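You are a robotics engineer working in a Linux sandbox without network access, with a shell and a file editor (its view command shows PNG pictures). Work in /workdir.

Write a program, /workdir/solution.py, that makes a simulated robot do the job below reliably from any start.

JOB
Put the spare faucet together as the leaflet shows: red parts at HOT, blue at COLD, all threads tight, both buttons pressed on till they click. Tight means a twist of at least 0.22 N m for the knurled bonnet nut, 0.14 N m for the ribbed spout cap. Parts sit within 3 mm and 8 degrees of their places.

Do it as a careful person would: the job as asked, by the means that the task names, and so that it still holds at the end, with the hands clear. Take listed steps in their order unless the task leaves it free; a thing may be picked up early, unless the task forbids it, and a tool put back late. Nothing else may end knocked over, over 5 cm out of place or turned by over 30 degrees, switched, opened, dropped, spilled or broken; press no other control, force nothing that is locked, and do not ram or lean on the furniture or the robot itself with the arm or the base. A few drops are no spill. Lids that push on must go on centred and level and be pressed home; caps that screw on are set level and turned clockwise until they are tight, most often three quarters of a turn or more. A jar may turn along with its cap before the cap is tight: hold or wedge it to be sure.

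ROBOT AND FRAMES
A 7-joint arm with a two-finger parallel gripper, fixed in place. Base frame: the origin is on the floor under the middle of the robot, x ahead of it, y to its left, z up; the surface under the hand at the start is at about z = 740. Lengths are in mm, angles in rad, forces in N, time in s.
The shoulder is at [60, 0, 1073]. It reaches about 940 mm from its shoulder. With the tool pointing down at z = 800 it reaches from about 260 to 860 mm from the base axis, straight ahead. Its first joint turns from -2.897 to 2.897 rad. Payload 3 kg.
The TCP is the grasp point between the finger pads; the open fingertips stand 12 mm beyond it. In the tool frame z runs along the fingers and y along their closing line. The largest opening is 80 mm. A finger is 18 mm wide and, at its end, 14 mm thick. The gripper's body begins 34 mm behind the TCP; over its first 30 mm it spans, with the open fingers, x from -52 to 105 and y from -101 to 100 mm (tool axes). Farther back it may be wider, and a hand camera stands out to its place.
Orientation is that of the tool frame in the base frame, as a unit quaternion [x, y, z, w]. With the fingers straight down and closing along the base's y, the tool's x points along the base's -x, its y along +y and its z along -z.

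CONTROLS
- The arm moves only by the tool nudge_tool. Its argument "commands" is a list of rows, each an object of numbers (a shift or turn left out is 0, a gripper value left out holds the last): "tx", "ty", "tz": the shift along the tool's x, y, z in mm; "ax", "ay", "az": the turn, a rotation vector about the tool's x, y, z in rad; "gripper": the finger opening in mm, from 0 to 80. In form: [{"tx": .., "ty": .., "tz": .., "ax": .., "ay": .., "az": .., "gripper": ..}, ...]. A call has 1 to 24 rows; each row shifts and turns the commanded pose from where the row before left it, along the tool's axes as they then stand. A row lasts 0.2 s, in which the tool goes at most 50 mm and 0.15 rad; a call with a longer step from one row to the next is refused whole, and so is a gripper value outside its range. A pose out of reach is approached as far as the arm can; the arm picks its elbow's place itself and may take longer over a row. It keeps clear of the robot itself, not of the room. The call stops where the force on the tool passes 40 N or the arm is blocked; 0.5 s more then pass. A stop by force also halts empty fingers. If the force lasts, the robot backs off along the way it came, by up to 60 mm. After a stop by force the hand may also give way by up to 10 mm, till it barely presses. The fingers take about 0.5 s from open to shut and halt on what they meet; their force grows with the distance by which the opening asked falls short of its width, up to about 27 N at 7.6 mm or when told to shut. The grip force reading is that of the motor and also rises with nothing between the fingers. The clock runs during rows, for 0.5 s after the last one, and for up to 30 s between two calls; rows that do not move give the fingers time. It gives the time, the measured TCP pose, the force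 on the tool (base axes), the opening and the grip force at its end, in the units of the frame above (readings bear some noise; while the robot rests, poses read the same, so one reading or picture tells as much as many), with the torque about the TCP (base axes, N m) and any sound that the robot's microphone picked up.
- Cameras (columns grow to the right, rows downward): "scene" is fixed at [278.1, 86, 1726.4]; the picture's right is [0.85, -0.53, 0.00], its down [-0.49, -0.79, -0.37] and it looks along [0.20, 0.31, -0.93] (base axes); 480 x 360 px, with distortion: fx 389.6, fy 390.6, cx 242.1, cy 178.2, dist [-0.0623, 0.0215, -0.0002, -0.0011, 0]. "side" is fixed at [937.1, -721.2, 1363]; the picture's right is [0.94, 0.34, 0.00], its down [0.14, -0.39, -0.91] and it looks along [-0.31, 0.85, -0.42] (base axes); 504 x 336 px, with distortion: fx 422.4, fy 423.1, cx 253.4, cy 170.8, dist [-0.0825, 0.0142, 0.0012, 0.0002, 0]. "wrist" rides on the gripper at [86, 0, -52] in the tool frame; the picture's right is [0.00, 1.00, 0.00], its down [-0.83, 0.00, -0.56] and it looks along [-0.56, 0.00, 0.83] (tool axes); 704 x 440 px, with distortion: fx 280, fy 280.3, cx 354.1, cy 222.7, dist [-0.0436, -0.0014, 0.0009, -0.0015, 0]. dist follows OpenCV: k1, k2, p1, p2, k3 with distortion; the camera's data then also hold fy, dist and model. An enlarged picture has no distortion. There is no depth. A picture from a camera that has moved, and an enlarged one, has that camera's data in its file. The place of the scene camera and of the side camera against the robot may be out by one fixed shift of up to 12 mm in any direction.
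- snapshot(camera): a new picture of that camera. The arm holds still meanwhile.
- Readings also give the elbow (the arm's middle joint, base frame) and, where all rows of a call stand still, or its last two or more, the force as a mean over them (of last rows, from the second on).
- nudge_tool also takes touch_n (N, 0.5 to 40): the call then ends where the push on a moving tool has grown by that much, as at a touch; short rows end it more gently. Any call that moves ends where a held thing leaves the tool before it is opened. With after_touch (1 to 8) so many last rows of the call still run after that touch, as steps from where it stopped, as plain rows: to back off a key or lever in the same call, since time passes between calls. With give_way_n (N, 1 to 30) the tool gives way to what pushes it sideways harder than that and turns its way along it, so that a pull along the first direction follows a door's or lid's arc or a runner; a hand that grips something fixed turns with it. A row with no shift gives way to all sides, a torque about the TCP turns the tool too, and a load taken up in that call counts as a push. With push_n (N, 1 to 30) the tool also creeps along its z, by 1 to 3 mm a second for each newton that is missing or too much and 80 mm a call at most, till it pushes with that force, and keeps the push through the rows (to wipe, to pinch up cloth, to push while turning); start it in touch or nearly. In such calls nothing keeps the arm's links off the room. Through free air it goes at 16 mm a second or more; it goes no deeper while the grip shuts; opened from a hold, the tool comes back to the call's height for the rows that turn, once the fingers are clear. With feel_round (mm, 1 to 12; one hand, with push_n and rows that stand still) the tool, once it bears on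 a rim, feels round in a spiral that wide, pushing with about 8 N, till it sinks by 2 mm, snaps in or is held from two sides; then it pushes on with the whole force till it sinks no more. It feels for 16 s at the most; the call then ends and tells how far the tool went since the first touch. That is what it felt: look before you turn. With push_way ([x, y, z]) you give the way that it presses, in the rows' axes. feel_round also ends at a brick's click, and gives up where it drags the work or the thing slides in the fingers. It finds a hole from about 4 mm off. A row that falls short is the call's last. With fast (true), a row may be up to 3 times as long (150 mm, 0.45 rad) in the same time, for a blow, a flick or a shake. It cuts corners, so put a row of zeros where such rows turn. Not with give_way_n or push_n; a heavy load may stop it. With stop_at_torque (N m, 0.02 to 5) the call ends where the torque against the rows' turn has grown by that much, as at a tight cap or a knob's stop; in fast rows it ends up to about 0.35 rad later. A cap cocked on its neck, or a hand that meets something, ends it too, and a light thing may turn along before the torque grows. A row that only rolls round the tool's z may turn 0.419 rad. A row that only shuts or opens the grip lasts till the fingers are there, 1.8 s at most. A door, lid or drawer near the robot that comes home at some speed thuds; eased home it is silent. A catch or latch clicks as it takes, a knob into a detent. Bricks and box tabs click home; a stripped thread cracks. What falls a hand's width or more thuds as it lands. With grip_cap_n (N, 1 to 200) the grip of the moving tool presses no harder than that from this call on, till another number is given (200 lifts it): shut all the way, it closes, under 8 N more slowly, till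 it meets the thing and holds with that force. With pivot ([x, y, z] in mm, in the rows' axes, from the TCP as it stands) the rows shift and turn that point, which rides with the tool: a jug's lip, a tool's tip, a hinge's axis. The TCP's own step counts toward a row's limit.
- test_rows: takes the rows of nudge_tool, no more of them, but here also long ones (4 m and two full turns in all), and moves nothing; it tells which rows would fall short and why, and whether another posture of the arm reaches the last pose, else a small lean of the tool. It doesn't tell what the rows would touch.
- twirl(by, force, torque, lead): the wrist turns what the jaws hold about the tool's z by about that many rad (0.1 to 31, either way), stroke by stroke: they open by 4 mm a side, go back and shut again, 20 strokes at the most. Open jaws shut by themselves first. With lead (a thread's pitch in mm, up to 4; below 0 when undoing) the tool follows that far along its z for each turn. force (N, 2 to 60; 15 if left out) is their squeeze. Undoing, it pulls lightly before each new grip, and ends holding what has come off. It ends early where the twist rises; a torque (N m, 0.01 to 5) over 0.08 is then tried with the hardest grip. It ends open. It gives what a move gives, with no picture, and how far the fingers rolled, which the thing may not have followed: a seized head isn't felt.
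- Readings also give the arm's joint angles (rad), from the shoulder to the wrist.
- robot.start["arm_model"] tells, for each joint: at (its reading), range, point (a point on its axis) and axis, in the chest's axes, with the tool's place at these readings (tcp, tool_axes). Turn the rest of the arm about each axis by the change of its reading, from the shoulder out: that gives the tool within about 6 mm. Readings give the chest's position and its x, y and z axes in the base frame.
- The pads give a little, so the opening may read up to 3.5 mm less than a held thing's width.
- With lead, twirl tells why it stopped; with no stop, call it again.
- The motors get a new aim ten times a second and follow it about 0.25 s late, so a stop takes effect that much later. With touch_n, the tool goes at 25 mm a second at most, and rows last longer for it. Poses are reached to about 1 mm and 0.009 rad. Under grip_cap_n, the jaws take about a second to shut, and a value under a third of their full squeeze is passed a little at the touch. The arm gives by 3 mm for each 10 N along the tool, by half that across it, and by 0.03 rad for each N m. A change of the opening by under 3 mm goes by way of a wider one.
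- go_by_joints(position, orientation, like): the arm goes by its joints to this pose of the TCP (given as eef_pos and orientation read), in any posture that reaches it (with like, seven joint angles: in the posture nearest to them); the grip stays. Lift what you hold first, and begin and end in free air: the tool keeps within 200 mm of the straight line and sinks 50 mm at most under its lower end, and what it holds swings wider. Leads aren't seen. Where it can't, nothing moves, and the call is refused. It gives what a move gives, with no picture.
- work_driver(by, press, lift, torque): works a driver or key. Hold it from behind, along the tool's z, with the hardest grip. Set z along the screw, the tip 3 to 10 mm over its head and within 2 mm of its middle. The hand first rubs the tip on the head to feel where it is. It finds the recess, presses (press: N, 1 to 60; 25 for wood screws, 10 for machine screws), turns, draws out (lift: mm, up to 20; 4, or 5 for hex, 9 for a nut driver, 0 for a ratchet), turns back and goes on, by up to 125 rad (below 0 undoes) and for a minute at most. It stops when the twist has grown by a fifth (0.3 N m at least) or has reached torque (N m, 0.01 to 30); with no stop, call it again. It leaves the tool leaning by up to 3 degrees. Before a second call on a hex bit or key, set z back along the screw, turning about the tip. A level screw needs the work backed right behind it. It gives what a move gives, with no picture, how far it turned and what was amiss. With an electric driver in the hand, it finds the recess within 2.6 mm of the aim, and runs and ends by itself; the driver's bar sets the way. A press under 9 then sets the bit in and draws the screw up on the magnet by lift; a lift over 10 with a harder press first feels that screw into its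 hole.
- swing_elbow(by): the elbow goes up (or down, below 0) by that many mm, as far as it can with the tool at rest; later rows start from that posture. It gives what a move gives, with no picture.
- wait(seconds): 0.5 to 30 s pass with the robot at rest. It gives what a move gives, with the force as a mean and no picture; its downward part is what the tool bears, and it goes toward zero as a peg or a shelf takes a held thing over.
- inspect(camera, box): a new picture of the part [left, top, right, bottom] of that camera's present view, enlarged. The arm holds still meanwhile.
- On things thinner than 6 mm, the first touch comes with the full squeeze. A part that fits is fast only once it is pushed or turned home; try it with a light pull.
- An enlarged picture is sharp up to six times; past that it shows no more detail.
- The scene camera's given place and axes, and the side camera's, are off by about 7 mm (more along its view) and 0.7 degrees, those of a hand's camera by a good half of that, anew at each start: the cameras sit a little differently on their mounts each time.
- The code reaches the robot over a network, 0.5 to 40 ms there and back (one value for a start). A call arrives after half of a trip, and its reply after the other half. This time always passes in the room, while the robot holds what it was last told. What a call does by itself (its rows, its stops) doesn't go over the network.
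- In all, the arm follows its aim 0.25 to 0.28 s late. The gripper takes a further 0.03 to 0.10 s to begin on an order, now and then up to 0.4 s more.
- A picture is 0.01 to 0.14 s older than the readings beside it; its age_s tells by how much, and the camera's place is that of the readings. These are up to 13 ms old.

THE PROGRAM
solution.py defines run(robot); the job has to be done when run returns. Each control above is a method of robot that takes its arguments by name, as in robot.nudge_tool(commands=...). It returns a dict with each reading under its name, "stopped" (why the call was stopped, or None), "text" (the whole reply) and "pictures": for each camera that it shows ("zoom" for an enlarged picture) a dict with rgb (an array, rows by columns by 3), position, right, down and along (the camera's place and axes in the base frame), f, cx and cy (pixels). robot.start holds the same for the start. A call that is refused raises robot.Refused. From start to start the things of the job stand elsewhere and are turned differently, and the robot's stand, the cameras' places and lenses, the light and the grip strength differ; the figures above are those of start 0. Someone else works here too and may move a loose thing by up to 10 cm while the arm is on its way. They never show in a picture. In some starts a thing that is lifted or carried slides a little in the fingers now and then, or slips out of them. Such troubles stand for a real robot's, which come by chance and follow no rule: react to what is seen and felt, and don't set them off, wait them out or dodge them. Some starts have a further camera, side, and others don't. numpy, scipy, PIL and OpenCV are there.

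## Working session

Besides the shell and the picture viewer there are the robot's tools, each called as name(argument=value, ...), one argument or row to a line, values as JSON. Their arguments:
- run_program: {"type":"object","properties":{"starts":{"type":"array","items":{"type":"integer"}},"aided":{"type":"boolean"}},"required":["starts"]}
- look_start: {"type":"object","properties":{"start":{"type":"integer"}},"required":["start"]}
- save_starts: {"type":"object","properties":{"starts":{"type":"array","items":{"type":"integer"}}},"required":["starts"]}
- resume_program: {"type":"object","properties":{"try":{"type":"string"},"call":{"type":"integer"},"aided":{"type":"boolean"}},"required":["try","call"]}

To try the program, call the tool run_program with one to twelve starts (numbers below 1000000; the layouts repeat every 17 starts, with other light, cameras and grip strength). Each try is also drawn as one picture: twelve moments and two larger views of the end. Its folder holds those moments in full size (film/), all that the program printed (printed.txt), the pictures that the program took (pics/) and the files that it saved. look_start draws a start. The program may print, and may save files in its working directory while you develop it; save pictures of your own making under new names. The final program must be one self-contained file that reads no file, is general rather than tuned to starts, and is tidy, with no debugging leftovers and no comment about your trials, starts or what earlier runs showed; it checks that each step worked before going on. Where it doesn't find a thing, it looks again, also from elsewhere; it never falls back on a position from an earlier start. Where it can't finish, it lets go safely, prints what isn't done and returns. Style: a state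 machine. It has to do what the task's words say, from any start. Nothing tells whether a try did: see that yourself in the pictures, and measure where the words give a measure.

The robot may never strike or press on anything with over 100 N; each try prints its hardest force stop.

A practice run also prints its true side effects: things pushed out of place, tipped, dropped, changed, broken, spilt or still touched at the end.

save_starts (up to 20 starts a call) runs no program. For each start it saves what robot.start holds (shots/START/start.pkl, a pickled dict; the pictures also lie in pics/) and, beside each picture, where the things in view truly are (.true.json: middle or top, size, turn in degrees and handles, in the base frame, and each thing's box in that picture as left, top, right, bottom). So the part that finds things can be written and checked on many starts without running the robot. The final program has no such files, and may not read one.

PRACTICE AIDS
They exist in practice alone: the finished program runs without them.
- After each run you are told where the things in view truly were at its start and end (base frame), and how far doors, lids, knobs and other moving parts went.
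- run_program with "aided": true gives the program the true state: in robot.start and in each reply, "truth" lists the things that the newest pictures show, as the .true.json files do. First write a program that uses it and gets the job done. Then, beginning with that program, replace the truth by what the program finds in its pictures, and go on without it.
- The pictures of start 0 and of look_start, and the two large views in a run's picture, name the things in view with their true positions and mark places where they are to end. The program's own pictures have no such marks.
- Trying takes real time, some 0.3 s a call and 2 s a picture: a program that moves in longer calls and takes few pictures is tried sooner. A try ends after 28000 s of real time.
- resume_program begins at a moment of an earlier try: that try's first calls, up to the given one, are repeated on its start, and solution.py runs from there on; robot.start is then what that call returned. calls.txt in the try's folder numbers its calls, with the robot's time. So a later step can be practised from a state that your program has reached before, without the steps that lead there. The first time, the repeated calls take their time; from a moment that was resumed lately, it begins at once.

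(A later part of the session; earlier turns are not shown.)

View /workdir/view/a.png

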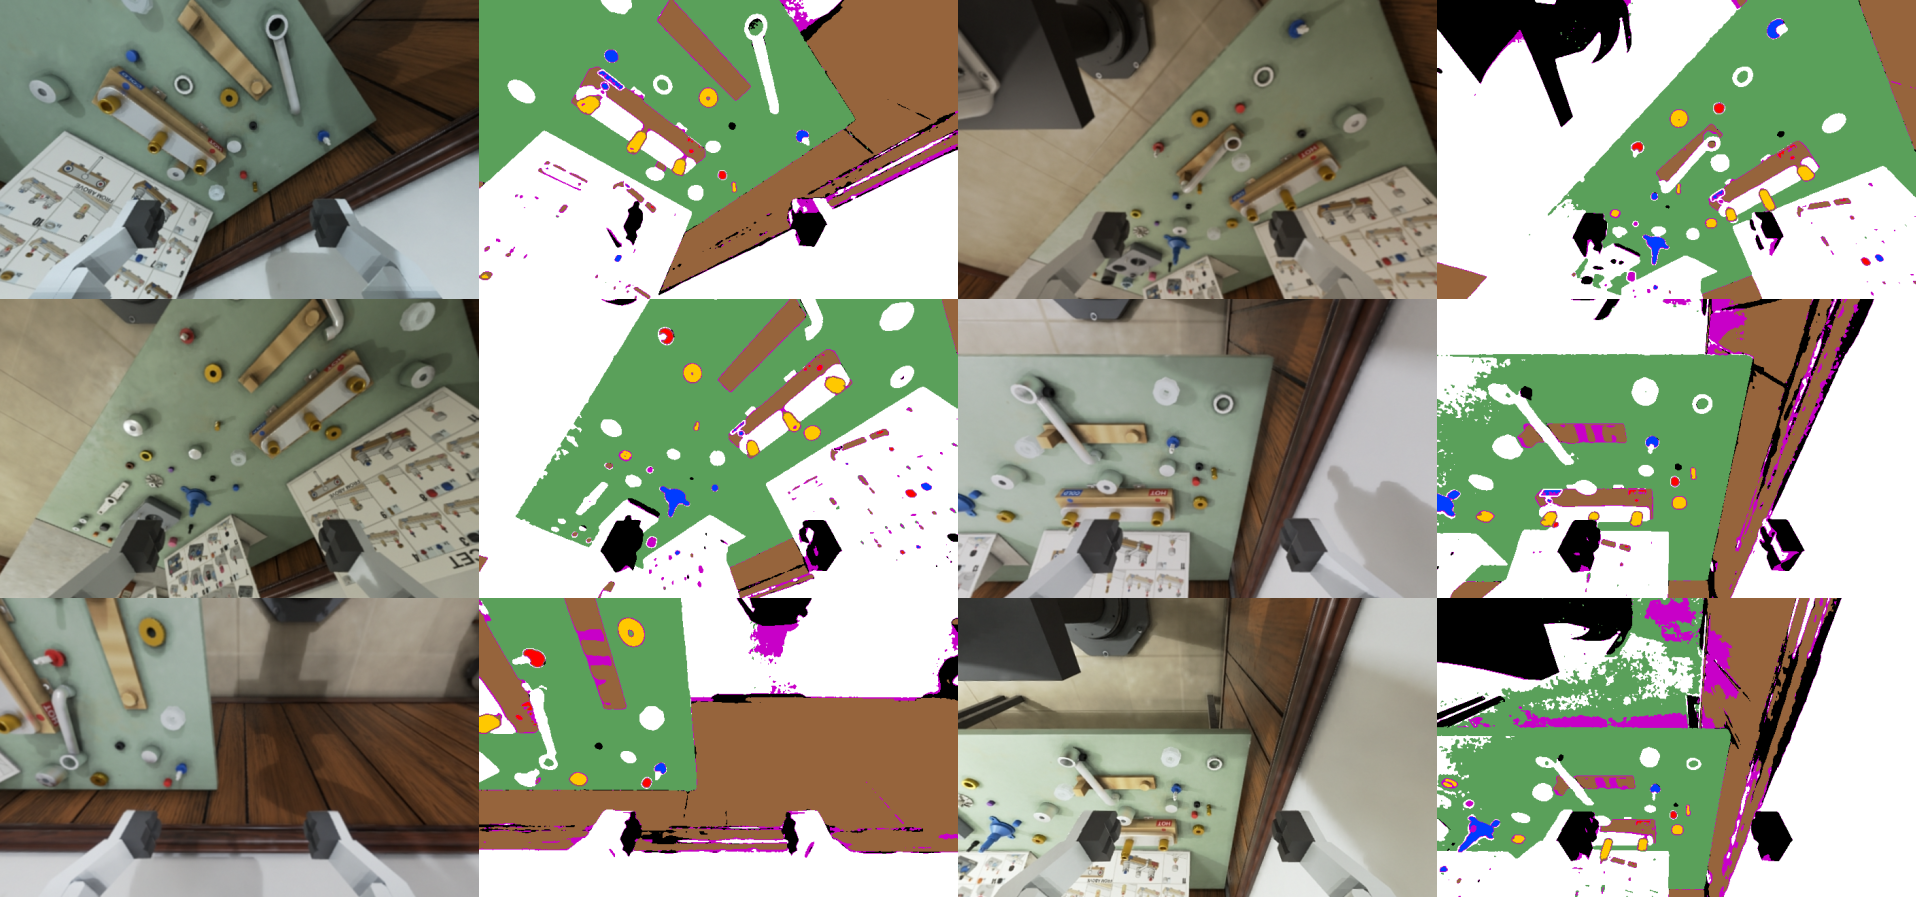

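```bash
cd /workdir && ls . src dev runs && cat src/10_core.py src/20_shapes.py src/25_parts.py
```

```text
.:
dev
pics
runs
shots
solution.py
src
start0
view

dev:
base.py
e1.py
e2.py
e2lib.py
e3.py
fix0.npy
fix_cam.npy
fix_mix.npy
fix_tcp.npy
lib.py
m1.py
m2.py
m3.py
m4.py
meas.py
mont.py
t1.py
tab.py

runs:
003_start0
004_start0
005_start0
006_start0
007_start0
008_start0
009_start0
010_start0
011_start0

src:
10_core.py
20_shapes.py
25_parts.py
30_view.py
40_arm.py
from functools import cached_property, lru_cache

import numpy as np
import cv2
from scipy.optimize import least_squares
from scipy.spatial.transform import Rotation

# ------------------------------------------------------------------ geometry
# Lengths are in mm, angles in rad; a pose is a 4 x 4 matrix.

UP = np.array([0.0, 0.0, 1.0])


def unit(v):
    v = np.asarray(v, float)
    return v / (np.linalg.norm(v, axis=-1, keepdims=True) + 1e-12)


def pose(at=(0, 0, 0), turn=(0, 0, 0)):
    """A pose from a place and a rotation vector or matrix."""
    out = np.eye(4)
    turn = np.asarray(turn, float)
    out[:3, :3] = turn if turn.ndim == 2 else cv2.Rodrigues(turn)[0]
    out[:3, 3] = at
    return out


def inverse(frame):
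    return pose(-frame[:3, :3].T @ frame[:3, 3], frame[:3, :3].T)


def carry(frame, points):
    return np.asarray(points, float) @ frame[:3, :3].T + frame[:3, 3]


def turn_of(frame):
    return Rotation.from_matrix(frame[:3, :3]).as_rotvec()


def spin(angle):
    return pose(turn=(0, 0, angle))


def raised(frame, height):
    return pose(UP * height) @ frame


def heading(v):
    return float(np.arctan2(v[1], v[0]))


def level(angle):
    return np.array([np.cos(angle), np.sin(angle), 0.0])


def wrap(angle, period=2 * np.pi):
    return (angle + period / 2) % period - period / 2


def angle_between(a, b):
    return float(np.arctan2(np.linalg.norm(np.cross(a, b)), np.dot(a, b)))


def swing(a, b):
    """The shortest rotation that takes direction a to direction b."""
    return pose(turn=unit(np.cross(a, b)) * angle_between(a, b))


def spaced(low, high, gap):
    """Values from low to high, at most gap apart."""
    return np.linspace(low, high, max(2, int(np.ceil((high - low) / gap)) + 1))


def ring_of(radius, gap):
    """Unit vectors round the z axis, about gap apart at this radius."""
    angles = np.linspace(0, 2 * np.pi, max(6, 2 * int(np.pi * radius / gap)), endpoint=False)
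    return np.stack([np.cos(angles), np.sin(angles), 0 * angles], 1)


def joined(groups):
    """Stacks a list of equally long tuples of arrays, column by column."""
    return [np.concatenate(column) for column in zip(*groups)]


# -------------------------------------------------------------------- shapes

GREEN, WHITE, BLACK, RED, BLUE, BRASS, WOOD, OTHER, UNSEEN = range(9)
NO_POINTS = np.zeros((0, 3))


class Drum:
    """A cylinder or tube round its z axis; rims are the (radius, z) of the circles that show."""

    def __init__(self, radius, low, high, tint=OTHER, rims=(), bore=0.0, sides=True, frame=None):
        self.radius, self.low, self.high, self.tint = radius, low, high, tint
        self.rims, self.bore, self.sides = rims, bore, sides
        self.frame = pose() if frame is None else frame

    def distance(self, points):
        out = np.hypot(points[..., 0], points[..., 1])
        across = np.maximum(out - self.radius, self.bore - out) if self.bore else out - self.radius
        along = np.maximum(self.low - points[..., 2], points[..., 2] - self.high)
        return (np.hypot(np.maximum(across, 0), np.maximum(along, 0))
                + np.minimum(np.maximum(across, along), 0))

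    def edges(self, eye, gap):
        """Points and tangents of the rims, and of the outline as seen from eye."""
        lines = [(NO_POINTS, NO_POINTS)]
        for radius, z in self.rims:
            spokes = ring_of(radius, gap)
            lines.append((spokes * radius + UP * z, spokes[:, [1, 0, 2]] * [-1, 1, 0]))
        away = np.hypot(eye[0], eye[1])
        if self.sides and away > 1.5 * self.radius:
            slant = away / np.linalg.norm(eye)
            heights = spaced(self.low + 1, self.high - 1, gap / max(slant, 0.1))[:, None] * UP
            for side in (-1, 1):
                spoke = level(heading(eye) + side * np.arccos(self.radius / away))
                lines.append((heights + spoke * self.radius, 0 * heights + UP))
        return joined(lines)

    def skin(self, gap, inset=0.0):
        """Points and normals all over the outside."""
        spokes = ring_of(self.radius, gap)
        bands = [(spokes * self.radius + UP * z, spokes)
                 for z in spaced(self.low + inset, self.high - inset, gap)]
        for radius in spaced(self.bore + inset, self.radius - inset, gap):
            spokes = ring_of(radius, gap)
            bands.append((spokes * radius + UP * self.low, 0 * spokes - UP))
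            bands.append((spokes * radius + UP * self.high, 0 * spokes + UP))
        return joined(bands)


class Block:
    """A box between the given bounds."""

    def __init__(self, xs, ys, zs, tint=OTHER, lines=False, frame=None):
        self.bounds = np.sort(np.array([xs, ys, zs], float))
        self.tint, self.lines = tint, lines
        self.frame = pose() if frame is None else frame

    def distance(self, points):
        out = np.maximum(self.bounds[:, 0] - points, points - self.bounds[:, 1])
        return np.linalg.norm(np.maximum(out, 0), axis=-1) + np.minimum(out.max(-1), 0)

    @staticmethod
    def lattice(values):
        return np.stack(np.meshgrid(*values), -1).reshape(-1, 3)

    def edges(self, eye, gap):
        lines = [(NO_POINTS, NO_POINTS)]
        for axis in range(3) if self.lines else ():
            points = self.lattice([spaced(low + 1, high - 1, gap) if k == axis else (low, high)
                                   for k, (low, high) in enumerate(self.bounds)])
            lines.append((points, 0 * points + np.eye(3)[axis]))
        return joined(lines)

    def skin(self, gap, inset=0.0):
        faces = []
        for axis in range(3):
            for sign, end in zip((-1, 1), self.bounds[axis]):
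                points = self.lattice([[end] if k == axis else spaced(low + inset, high - inset, gap)
                                       for k, (low, high) in enumerate(self.bounds)])
                faces.append((points, 0 * points + sign * np.eye(3)[axis]))
        return joined(faces)


class Shape:
    """A rigid thing made of drums and blocks."""

    def __init__(self, *pieces):
        self.pieces = pieces
        self.into = [inverse(piece.frame) for piece in pieces]
        hull = self.gather(lambda piece: piece.skin(8.0 if isinstance(piece, Drum) else 1e4))[0]
        self.middle = (hull.min(0) + hull.max(0)) / 2
        self.size = np.linalg.norm(hull - self.middle, axis=1).max()
        self.hull = hull

    def gather(self, sample):
        return joined([(carry(piece.frame, points), ways @ piece.frame[:3, :3].T)
                       for piece in self.pieces for points, ways in [sample(piece)]])

    def distance(self, points):
        return np.min([piece.distance(carry(into, points))
                       for piece, into in zip(self.pieces, self.into)], axis=0)

    def edges(self, eye, gap):
        def sample(piece):
            return piece.edges(carry(inverse(piece.frame), eye), gap)
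        return self.gather(sample)

    def hides(self, points, eye):
        """Which of the points cannot be seen from eye because this shape is in the way."""
        ways = unit(eye - points)
        nearest = np.maximum(((self.middle - points) * ways).sum(1), 0)
        near = np.linalg.norm(points + ways * nearest[:, None] - self.middle, axis=1) < self.size
        hidden = np.zeros(len(points), bool)
        if near.any():
            steps = np.r_[0.7, 1.5, 2.5, np.arange(4, 2 * self.size + 4, max(2.0, self.size / 15))]
            steps = steps + np.maximum(nearest[near, None] - self.size, 0)
            path = points[near, None] + ways[near, None] * steps[..., None]
            hidden[near] = self.distance(path).min(1) < -0.55
        return hidden

    @cached_property
    def skin(self):
        return self.gather(lambda piece: piece.skin(4.0))[0]

    @cached_property
    def spots(self):
        """Surface points with their normals and tints."""
        gap = float(np.clip(self.size / 6, 2.0, 4.0))
        return joined([(carry(piece.frame, points), normals @ piece.frame[:3, :3].T,
                        np.full(len(points), piece.tint))
                       for piece in self.pieces for points, normals in [piece.skin(gap, 1.4)]])


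def pipe(start, end, radius, tint, sides=True):
    way = np.subtract(end, start)
    return Drum(radius, 0, np.linalg.norm(way), tint, sides=sides, frame=pose(start) @ swing(UP, way))


# ------------------------------------------------------------------- the kit
# A part's origin is the middle of its underside. The faucet's origin is on the table
# under the middle post, with x away from the labels and y along the row of posts.

VALVE_SPAN = 101.6
VALVE_TOP = 65.3
DOT_AHEAD, DOT_HEIGHT = 36.0, 30.0

SEAT = Shape(Drum(8.7, 0, 10, BLACK, [(8.5, 0.3), (8.5, 9.7), (4.0, 10)], bore=4.0))
NUT = Shape(Drum(17.7, 0, 14, BRASS, [(17.7, 0.3), (17.4, 13.6), (7.0, 14)], bore=7.0))
BELL = Shape(Drum(22.5, 3, 29, WHITE, bore=7.3),
             Drum(21.2, 29, 31.3, WHITE, [(21.2, 31.3), (7.3, 33)], bore=7.3, sides=False),
             Drum(24.0, 0, 3, OTHER, [(23.9, 0.3)], bore=20.5, sides=False))
KNOB = Shape(Drum(19.5, 15, 21.5, WHITE, [(19.3, 21.3), (9.8, 21.3)], bore=9.5),
             Drum(22.0, 0, 15, WHITE, bore=6.0, sides=False))
DIVERTER = Shape(Drum(6.0, 0, 8.5, BRASS, [(5.7, 0.3), (5.8, 8.2)]),
                 Drum(4.0, 8.5, 15.5, BRASS),
                 Drum(6.0, 15.5, 30, BRASS, [(5.8, 15.8), (5.7, 29.7)]))
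RING = Shape(Drum(17.0, 0, 9, WHITE, [(16.8, 0.3), (16.8, 8.6), (12.6, 8.6), (12.5, 0.3)], bore=12.4))
CAP = Shape(Drum(16.9, 0, 19.5, WHITE, [(16.7, 0.3)]),
            Drum(15.9, 19.5, 21.5, WHITE, [(15.9, 21.3)], sides=False))

TUBE_START, TUBE_END = np.array([16.1, 0, 14.7]), np.array([134.3, 0, 54.8])
NOZZLE = pose((153.0, 0, 29.0))
SPOUT = Shape(Drum(17.0, 0, 30, WHITE, [(16.8, 0.3), (16.8, 29.6), (12.6, 29.7)], bore=12.4),
              pipe(TUBE_START, TUBE_END, 9.0, WHITE),
              pipe(TUBE_END, (148.0, 0, 51.5), 9.0, WHITE, sides=False),
              pipe((148.0, 0, 51.5), (153.0, 0, 41.0), 9.0, WHITE, sides=False),
              Drum(11.0, 0, 12, WHITE, [(10.8, 0.3), (10.8, 11.7)], frame=NOZZLE))


def cartridge_shape(tint):
    return Shape(Drum(8.7, 0, 11, tint, [(8.4, 0.4)]),
                 Drum(12.5, 11, 14, tint, [(12.3, 11.2), (12.3, 13.8)], sides=False),
                 Drum(6.5, 14, 23.5, tint, [(6.3, 23.3)]),
                 Drum(4.6, 23.5, 39, WHITE, sides=False),
                 Drum(3.0, 39, 46.5, WHITE, [(2.7, 46.0)]))


def button_shape(tint):
    return Shape(Drum(9.0, 0, 13.5, tint, [(8.7, 0.4), (8.7, 13.2)]))


def valve_pieces(side):
    post = Drum(13.5, 44, VALVE_TOP, BRASS, [(13.3, VALVE_TOP - 0.2), (9.2, VALVE_TOP - 0.8)],
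                bore=9.1, frame=pose((0, side * VALVE_SPAN, 0)))
    dot = Drum(6.5, DOT_HEIGHT - 0.3, DOT_HEIGHT, OTHER, [(6.55, DOT_HEIGHT)], sides=False,
               frame=pose((-DOT_AHEAD, side * VALVE_SPAN, 0)))
    deck_end = Drum(26.0, 29, 44, WHITE, sides=False, frame=post.frame)
    return post, dot, deck_end


BODY = Shape(Block((-46, 38), (-135, 135), (0, 29.5), WOOD),
             Block((-26, 26), (-VALVE_SPAN, VALVE_SPAN), (29, 44), WHITE),
             Drum(12.0, 44, 82.5, BRASS),
             Drum(10.0, 82.5, 91.5, BRASS, [(9.8, 91.2), (6.4, 90.8)], bore=6.4),
             *valve_pieces(-1), *valve_pieces(1))
```

```bash
cd /workdir && cat src/30_view.py src/40_arm.py
```

```text
# ------------------------------------------------------------------ pictures

TABLE_GREEN, TABLE_YELLOW = 0.115, 0.02


def remap(image, pixels, how=cv2.INTER_LINEAR, outside=0):
    pixels = np.asarray(pixels, np.float32)
    grid = pixels.reshape(-1, pixels.shape[-2], 2)
    if not grid.size:
        return np.zeros(pixels.shape[:-1] + image.shape[2:], image.dtype)
    out = cv2.remap(image, grid, None, how, borderValue=outside)
    return out.reshape(pixels.shape[:-1] + image.shape[2:])


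def hues(rgb):
    """Greenness, yellowness and brightness of each pixel; shade hardly changes the first two."""
    smooth = cv2.GaussianBlur(rgb.astype(np.float32), (0, 0), 0.9)
    red, green, blue = np.log(smooth + 4).transpose(2, 0, 1)
    return green - (red + blue) / 2, red - blue, smooth.max(2)


class Camera:
    """What is known of a camera beyond its own data: its mounting error and its colour cast."""

    def __init__(self):
        self.error = pose()
        self.cast = np.array([0.01, 0.05])

    def balance(self, rgb):
        green, yellow, bright = hues(rgb)
        table = (green > 0.08) & (abs(yellow) < 0.35) & (bright > 50)
        if table.mean() > 0.05:
            self.cast = np.array([np.median(green[table]) - TABLE_GREEN,
                                  np.median(yellow[table]) - TABLE_YELLOW])


class View:
    """One picture, free of distortion, with its camera; screens are things known to block it."""

    def __init__(self, picture, camera):
        self.camera, self.screens = camera, []
        self.rgb, self.focal = picture["rgb"], picture["f"]
        self.centre = np.array([picture["cx"], picture["cy"]])
        if np.any(picture.get("dist", 0)):
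            ideal = np.array([[self.focal, 0, self.centre[0]], [0, self.focal, self.centre[1]], [0, 0, 1]])
            real = ideal.copy()
            real[1, 1] = picture["fy"]
            self.rgb = cv2.undistort(self.rgb, real, np.array(picture["dist"], float), None, ideal)
        axes = np.array([picture["right"], picture["down"], picture["along"]]).T
        self.told = pose(picture["position"], Rotation.from_matrix(axes).as_matrix())
        self.extent = np.array(self.rgb.shape[1::-1])
        self.ridge_maps = {}

    @property
    def frame(self):
        return self.told @ self.camera.error

    @property
    def eye(self):
        return self.frame[:3, 3]

    def project(self, points):
        local = carry(inverse(self.frame), points)
        return self.centre + self.focal * local[..., :2] / np.maximum(local[..., 2:], 1e-3)

    def rays(self, pixels):
        flat = (np.asarray(pixels, float) - self.centre) / self.focal
        return unit(np.concatenate([flat, np.ones_like(flat[..., :1])], -1) @ self.frame[:3, :3].T)

    def on_level(self, pixels, z):
        rays = self.rays(pixels)
        return self.eye + rays * (z - self.eye[2]) / np.minimum(rays[..., 2:], -1e-3)

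    def scale(self, point):
        """Pixels per mm at this point."""
        return self.focal / max(carry(inverse(self.frame), point)[2], 1.0)

    def shows(self, pixels, border=2.0):
        return np.all((pixels >= border) & (pixels <= self.extent - 1 - border), axis=-1)

    @cached_property
    def lab(self):
        return cv2.GaussianBlur(cv2.cvtColor(self.rgb.astype(np.float32) / 255, cv2.COLOR_RGB2Lab), (0, 0), 0.7)

    @cached_property
    def tints(self):
        green, yellow, bright = hues(self.rgb)
        green, yellow = green - self.camera.cast[0], yellow - self.camera.cast[1]
        redder = yellow / 2 - green
        tints = np.full(green.shape, OTHER, np.uint8)
        grey = (abs(yellow) < 0.3) & (green > -0.08)
        table = grey & (green > 0.058)
        usual = np.median(bright[table]) if table.mean() > 0.05 else 140.0
        tints[grey & (bright > 0.45 * usual)] = WHITE
        tints[table] = GREEN
        tints[(yellow > 0.4) & (redder > 0.08) & (redder < 0.55)] = WOOD
        tints[(yellow > 0.75) & (redder < 0.55) & (green > 0.14 + 0.06 * yellow)] = BRASS
        tints[(bright < 0.42 * usual) & (abs(yellow) < 0.4) & (abs(green) < 0.085)] = BLACK
        tints[(redder > 0.55) & (green < -0.22) & (yellow > 0.45)] = RED
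        tints[(yellow < -0.5) & (redder < -0.12)] = BLUE
        return tints

    def tints_at(self, points):
        return remap(self.tints, self.project(points), cv2.INTER_NEAREST, UNSEEN)

    def in_sight(self, points, things):
        """Which points are in the picture and behind none of the (shape, pose) pairs."""
        seen = self.shows(self.project(points))
        for shape, frame in [*things, *self.screens]:
            back = inverse(frame)
            seen[seen] = ~shape.hides(carry(back, points[seen]), carry(back, self.eye))
        return seen

    def outline(self, shape, frame, others=(), gap=1.5):
        """The visible edge points of a shape, their pixels and the normals in the picture."""
        points, tangents = shape.edges(carry(inverse(frame), self.eye), gap)
        points, tangents = carry(frame, points), tangents @ frame[:3, :3].T
        seen = self.in_sight(points, [(shape, frame), *others])
        points, tangents = points[seen], tangents[seen]
        pixels = self.project(points)
        normals = unit(self.project(points + 0.1 * tangents) - pixels)[:, ::-1] * [1, -1]
        return points, pixels, normals

    def nearest_edges(self, pixels, normals, reach):
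        """For each pixel the offset along its normal to a sharp edge, and how clear that is (0 to 1)."""
        steps = np.arange(-np.ceil(reach) - 4, np.ceil(reach) + 4.1, 0.5)
        lines = pixels[:, None] + steps[:, None] * normals[:, None]
        along = normals[:, None, ::-1] * [1, -1]
        profile = sum(remap(self.lab, np.clip(lines + k * along, 0, self.extent - 1)) for k in (-1.5, 0, 1.5)) / 3
        slope = np.linalg.norm(profile[:, 2:] - profile[:, :-2], axis=2)
        here, before, after = slope[:, 6:-6], slope[:, 5:-7], slope[:, 7:-5]
        rise = np.maximum(here - np.minimum(slope[:, :-12], slope[:, 12:]) - 0.3, 0)
        clear = rise / (rise + 0.7) * (here >= before) * (here > after)
        steps = steps[7:-7]
        best = np.arange(len(pixels)), (clear * np.exp(-(steps / reach) ** 2)).argmax(1)
        bend = np.minimum(before[best] - 2 * here[best] + after[best], -1e-6)
        return steps[best[1]] + np.clip(0.25 * (before[best] - after[best]) / bend, -0.5, 0.5), clear[best]

    def ridges(self, shrink):
        """Edge maps for eight directions, of the picture made smaller by a whole factor."""
        if shrink not in self.ridge_maps:
            lab = cv2.blur(self.lab, (2 * (shrink // 2) + 1,) * 2)[::shrink, ::shrink]
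            down, across = np.gradient(lab, axis=(0, 1))
            xx, xy, yy = ((a * b).sum(2) for a, b in ((across, across), (across, down), (down, down)))
            slopes = [np.sqrt(np.maximum(c * c * xx + 2 * c * s * xy + s * s * yy, 0))
                      for c, s, _ in (level(k * np.pi / 8).tolist() for k in range(8))]
            maps = []
            for k in range(8):
                excess = np.maximum(slopes[k] - 1.5 * slopes[k - 4] - 0.3, 0)
                edge = excess / (excess + 1.5)
                maps.append(cv2.GaussianBlur(edge, (0, 0), 0.6) - 0.6 * cv2.GaussianBlur(edge, (0, 0), 2.5))
            self.ridge_maps[shrink] = np.array(maps)
        return self.ridge_maps[shrink]


# ------------------------------------------------------------------- fitting

ON_TABLE = (5, 5, 0, 0, 0, 0)
LYING = (5, 5, 0.3, 0.01, 0.01, 0.3)
ANYHOW = (5, 5, 5, 0.2, 0.2, 0.2)


def matches(view, shape, frame, reach, others=()):
    """Edge points of a shape, the way that each should move, how far (mm), and how sure that is."""
    points, pixels, normals = view.outline(shape, frame, others)
    scale = view.scale(carry(frame, shape.middle))
    if not len(points):
        return points, points, np.zeros(0), np.zeros(0)
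    reach = max(reach * scale, 1.3)
    offsets, clear = view.nearest_edges(pixels, normals, reach)
    rates = np.stack([((view.project(points + 0.1 * axis) - pixels) * normals).sum(1) / 0.1
                      for axis in np.eye(3)], 1)
    sure = clear / (1 + (2 * offsets / reach) ** 2) ** 2
    return points, unit(rates), offsets / np.linalg.norm(rates, axis=1), sure


def fit(views, shape, frame, slack, reach=2.0, others=(), axes=None, prior=None):
    """Moves a shape onto its edges. slack: how far it may shift along and turn about the
    axes of the pose axes (by default the world's, at its middle) from the pose prior."""
    prior = frame if prior is None else prior
    axes = pose(carry(prior, shape.middle)) if axes is None else axes
    slack, back = np.asarray(slack, float), inverse(axes)
    first = back @ frame @ inverse(prior) @ axes
    change = np.r_[first[:3, 3], turn_of(first)] * (slack > 0)
    for shrink in (1, 0.8, 0.6, 0.45, 0.3, 0.2, 0):
        frame = axes @ pose(change[:3], change[3:]) @ back @ prior
        normal, pull = np.eye(6), -change / np.maximum(slack, 1e-9)
        for view in views:
            points, ways, misses, sure = matches(view, shape, frame, max(reach * shrink, 0.5), others)
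            points, ways = carry(back, points) - change[:3], ways @ axes[:3, :3]
            rates = np.hstack([ways, np.cross(points, ways)]) * slack
            error = 0.2 + 0.5 / view.scale(carry(frame, shape.middle))
            normal += rates.T @ (rates * sure[:, None]) / error ** 2
            pull += rates.T @ (misses * sure) / error ** 2
        change = change + slack * np.linalg.solve(normal, pull)
    return axes @ pose(change[:3], change[3:]) @ back @ prior


def edge_share(view, shape, frame, others=()):
    """The share of a shape's edges that the picture bears out; None if it hardly shows them."""
    points, pixels, normals = view.outline(shape, frame, others)
    if len(points) < 15:
        return None
    allowed = 0.6 + 0.3 * view.scale(carry(frame, shape.middle))
    offsets, clear = view.nearest_edges(pixels, normals, 1.3 * allowed)
    return float(np.mean(np.minimum(1.3 * clear, 1) / (1 + (offsets / allowed) ** 4)))


def tint_share(view, shape, frame, others=(), facing=0.8):
    """The share of a shape's upper side that has the right tint. (Upright chrome mirrors the table.)"""
    points, normals, tints = shape.spots
    wanted = (normals @ frame[2, :3] > np.where(tints == WHITE, 0.8, facing)) & (tints != OTHER)
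    points, tints = carry(frame, points[wanted]), tints[wanted]
    seen = view.in_sight(points, [(shape, frame), *others])
    return float(np.mean(view.tints_at(points[seen]) == tints[seen])) if seen.sum() > 4 else 0.0


def likeness(views, shape, frame, others=()):
    """How well the pictures bear out a shape at this pose, from 0 to 1."""
    shares = [(edge_share(view, shape, frame, others), view) for view in views]
    scores = [share * min(1.0, 0.2 + tint_share(view, shape, frame, others, 0.5))
              for share, view in shares if share is not None]
    return float(np.mean(scores)) if scores else 0.0


def sweep(view, shape, frame, shifts, others=()):
    """A quick edge score of the shape for each of many small shifts."""
    middle = carry(frame, shape.middle)
    shrink = max(1, round(view.scale(middle) / 1.5))
    _, pixels, normals = view.outline(shape, frame, others, gap=max(2.0, shape.size / 25))
    if len(pixels) < 10:
        return np.zeros(len(shifts))
    maps = view.ridges(shrink)
    kinds = np.round(np.arctan2(normals[:, 1], normals[:, 0]) * 8 / np.pi).astype(int) % 8
    moved = pixels + (view.project(middle + shifts) - view.project(middle))[:, None]
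    cells = np.round(np.clip(moved / shrink, 0, np.array(maps.shape[:0:-1]) - 1)).astype(int)
    return (maps[kinds, cells[..., 1], cells[..., 0]] * view.shows(moved)).mean(1)


def patch(radius, gap=1.0, ways=((1, 0, 0), (0, 1, 0))):
    """Shifts that fill a disc spanned by two directions."""
    steps = spaced(-radius, radius, gap)
    flat = np.stack(np.meshgrid(steps, steps), -1).reshape(-1, 2)
    return flat[np.linalg.norm(flat, axis=1) <= radius + 0.01] @ np.asarray(ways, float)


# ------------------------------------------------------------------- the arm

SHOULDER = np.array([60.0, 0.0, 1073.0])
FINGERS_DOWN = pose(turn=(0, np.pi, 0))
CAMERA_MOUNT = pose((86.3, 0, -51.5), (0, -0.597, 0)) @ spin(np.pi / 2)
TWIST_RANGE = (-1.85, 3.4)
PAD_MIDDLE, FINGERTIP = 3.2, 11.7


def tool_pose(at, yaw, pitch=0.0):
    """Fingers down, with the camera looking toward yaw; pitch leans the fingertips that way."""
    return pose(at) @ spin(yaw) @ pose(turn=(0, -pitch, 0)) @ FINGERS_DOWN


def bearing(point):
    return heading(np.asarray(point) - SHOULDER)


def attitude(tool):
    """A tool pose's lean (a rotation vector) and its yaw, unwound as the wrist would have it."""
    lean = swing(-UP, tool[:3, 2])
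    yaw = heading(-(lean[:3, :3].T @ tool[:3, 0]))
    middle = bearing(tool[:3, 3]) + np.mean(TWIST_RANGE)
    return turn_of(lean), middle + wrap(yaw - middle)


def twist_of(tool):
    return attitude(tool)[1] - bearing(tool[:3, 3])


def glide(start, goal, step, turn):
    """Poses from start (left out) to goal, at most step mm and turn rad apart."""
    (lean0, yaw0), (lean1, yaw1) = attitude(start), attitude(goal)
    shift = goal[:3, 3] - start[:3, 3]
    count = max(np.linalg.norm(shift) / step, 1.1 * np.hypot(np.linalg.norm(lean1 - lean0), yaw1 - yaw0) / turn, 1)
    return [pose(start[:3, 3] + k * shift, lean0 + k * (lean1 - lean0))
            @ spin(yaw0 + k * (yaw1 - yaw0)) @ FINGERS_DOWN
            for k in np.linspace(0, 1, int(np.ceil(count)) + 1)[1:]]


def stretch(tool):
    """The distance from the shoulder to the wrist that a tool pose needs."""
    axis = tool[:3, 2]
    back = SHOULDER - (tool[:3, 3] - 207 * axis)
    return float(np.linalg.norm(back - 88 * unit(back - axis * (back @ axis))))


@lru_cache(maxsize=None)
def finger_shapes(gap):
    inner = gap / 2
    return [Shape(Block((-8.8, 8.8), (side * inner, side * (inner + 13.5)), (-5.8, 7.5)),
                  Block((-5.0, 5.0), (side * inner, side * (inner + 13.5)), (7.5, FINGERTIP)),
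                  Block((-9.5, 9.5), (side * (inner + 9), side * (inner + 20)), (-15, -5.8)),
                  Block((-10.5, 10.5), (side * (inner + 14), side * (inner + 26)), (-37, -15)))
            for side in (-1, 1)]


@lru_cache(maxsize=None)
def hand_points():
    """Points on the hand without its fingers: palm, the box behind it, camera and wrist."""
    pieces = [(Block((-21, 21), (-101, 101), (-62, -35.5)), 8),
              (Block((-30, 30), (-104, 102), (-110, -62)), 20),
              (Block((-52, -28), (-17, 17), (-88, -39)), 9),
              (Block((-14, 14), (-14, 14), (-25, 4), frame=CAMERA_MOUNT), 8),
              (pipe((90, 0, -65), (30, 0, -95), 8, OTHER), 12),
              (Block((-39, 39), (-90, 95), (-160, -110)), 30),
              (Drum(52, -300, -160), 25)]
    return np.concatenate([carry(piece.frame, piece.skin(gap)[0]) for piece, gap in pieces])


class Arm:
    """The robot's controls in terms of poses, and its hand camera."""

    def __init__(self, robot):
        self.robot, self.reply = robot, robot.start
        self.camera, self.lens = Camera(), robot.start["pictures"]["wrist"]
        self.aim = self.tool
        self.sounds = []

    @property
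    def tool(self):
        return pose(self.reply["eef_pos"], Rotation.from_quat(self.reply["orientation"]).as_matrix())

    @property
    def gap(self):
        return self.reply["finger_gap"]

    def call(self, control, **arguments):
        """Runs a control that gives readings; returns why it was stopped, if it was."""
        self.reply = getattr(self.robot, control)(**arguments)
        if self.reply.get("heard"):
            self.sounds.append(str(self.reply["heard"]))
        return self.reply["stopped"]

    def nudge(self, rows, **options):
        """Runs any number of rows, and keeps track of the commanded pose."""
        for first in range(0, len(rows), 24):
            batch = rows[first:first + 24]
            stopped = self.call("nudge_tool", commands=batch, **options)
            for row in batch:
                self.aim = self.aim @ pose([row.get(k, 0) for k in ("tx", "ty", "tz")],
                                           [row.get(k, 0) for k in ("ax", "ay", "az")])
            if stopped or "push_n" in options:
                self.aim = self.tool
            if stopped:
                return stopped
        return None

    def move(self, *goals, step=45.0, gap=None, settle=0, **options):
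        """Goes straight from goal to goal; returns why the move was stopped, if it was."""
        rows, last = [], self.aim
        for goal in goals:
            for frame in glide(last, goal, step, 0.14):
                change = inverse(last) @ frame
                values = [*change[:3, 3], *turn_of(change)]
                rows.append(dict(zip(("tx", "ty", "tz", "ax", "ay", "az"), map(float, values))))
                last = frame
        if gap is not None:
            rows[0]["gripper"] = float(min(gap, 80))
        return self.nudge(rows + [{}] * settle, **options)

    def trim(self, goal, within=0.45, tries=4, **options):
        """Corrects the last of a move by the readings; returns why it was stopped, if it was."""
        for _ in range(tries):
            miss = inverse(self.tool) @ goal
            if np.linalg.norm(miss[:3, 3] * [1, 1, 0.5]) < within and np.linalg.norm(turn_of(miss)) < 0.012:
                break
            drift = inverse(self.aim) @ self.tool
            share = 1.0 if np.linalg.norm(drift[:3, 3]) > 1.5 else 0.7
            self.aim = self.aim @ pose(share * drift[:3, 3], 0.7 * turn_of(drift))
            stopped = self.move(goal, step=5.0, **options)
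            if stopped:
                return stopped
        return None

    def grip(self, gap):
        return self.nudge([{"gripper": float(min(gap, 80))}])

    def view_of(self, picture):
        """The picture's axes are read more finely than the tool's, the tool's place more truly."""
        view = View(picture, self.camera)
        tool = pose(self.tool[:3, 3], (view.told @ inverse(CAMERA_MOUNT))[:3, :3])
        view.told = tool @ CAMERA_MOUNT
        view.screens = [(finger, tool) for finger in finger_shapes(round(self.gap))]
        return view

    def snapshot(self):
        return self.view_of(self.robot.snapshot(camera="wrist")["pictures"]["wrist"])

    def look(self, point, radius):
        """An enlarged picture of what lies within radius of a point."""
        local = carry(inverse(self.tool @ CAMERA_MOUNT @ self.camera.error), point)
        extent = np.array(self.lens["rgb"].shape[1::-1])
        flat = local[:2] / max(local[2], 20.0)
        spot = (self.lens["f"] * flat * (1 + self.lens["dist"][0] * min(flat @ flat, 2.0))
                + [self.lens["cx"], self.lens["cy"]])
        half = self.lens["f"] * radius * np.sqrt(1 + flat[1] ** 2) / max(local[2], 20.0)
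        half = np.clip(half / extent[1], 1 / 11, 1 / 2) * extent
        spot = np.clip(spot, half, extent - half)
        box = [int(round(v)) for v in (*(spot - half), *(spot + half))]
        return self.view_of(self.robot.inspect(camera="wrist", box=box)["pictures"]["zoom"])
```

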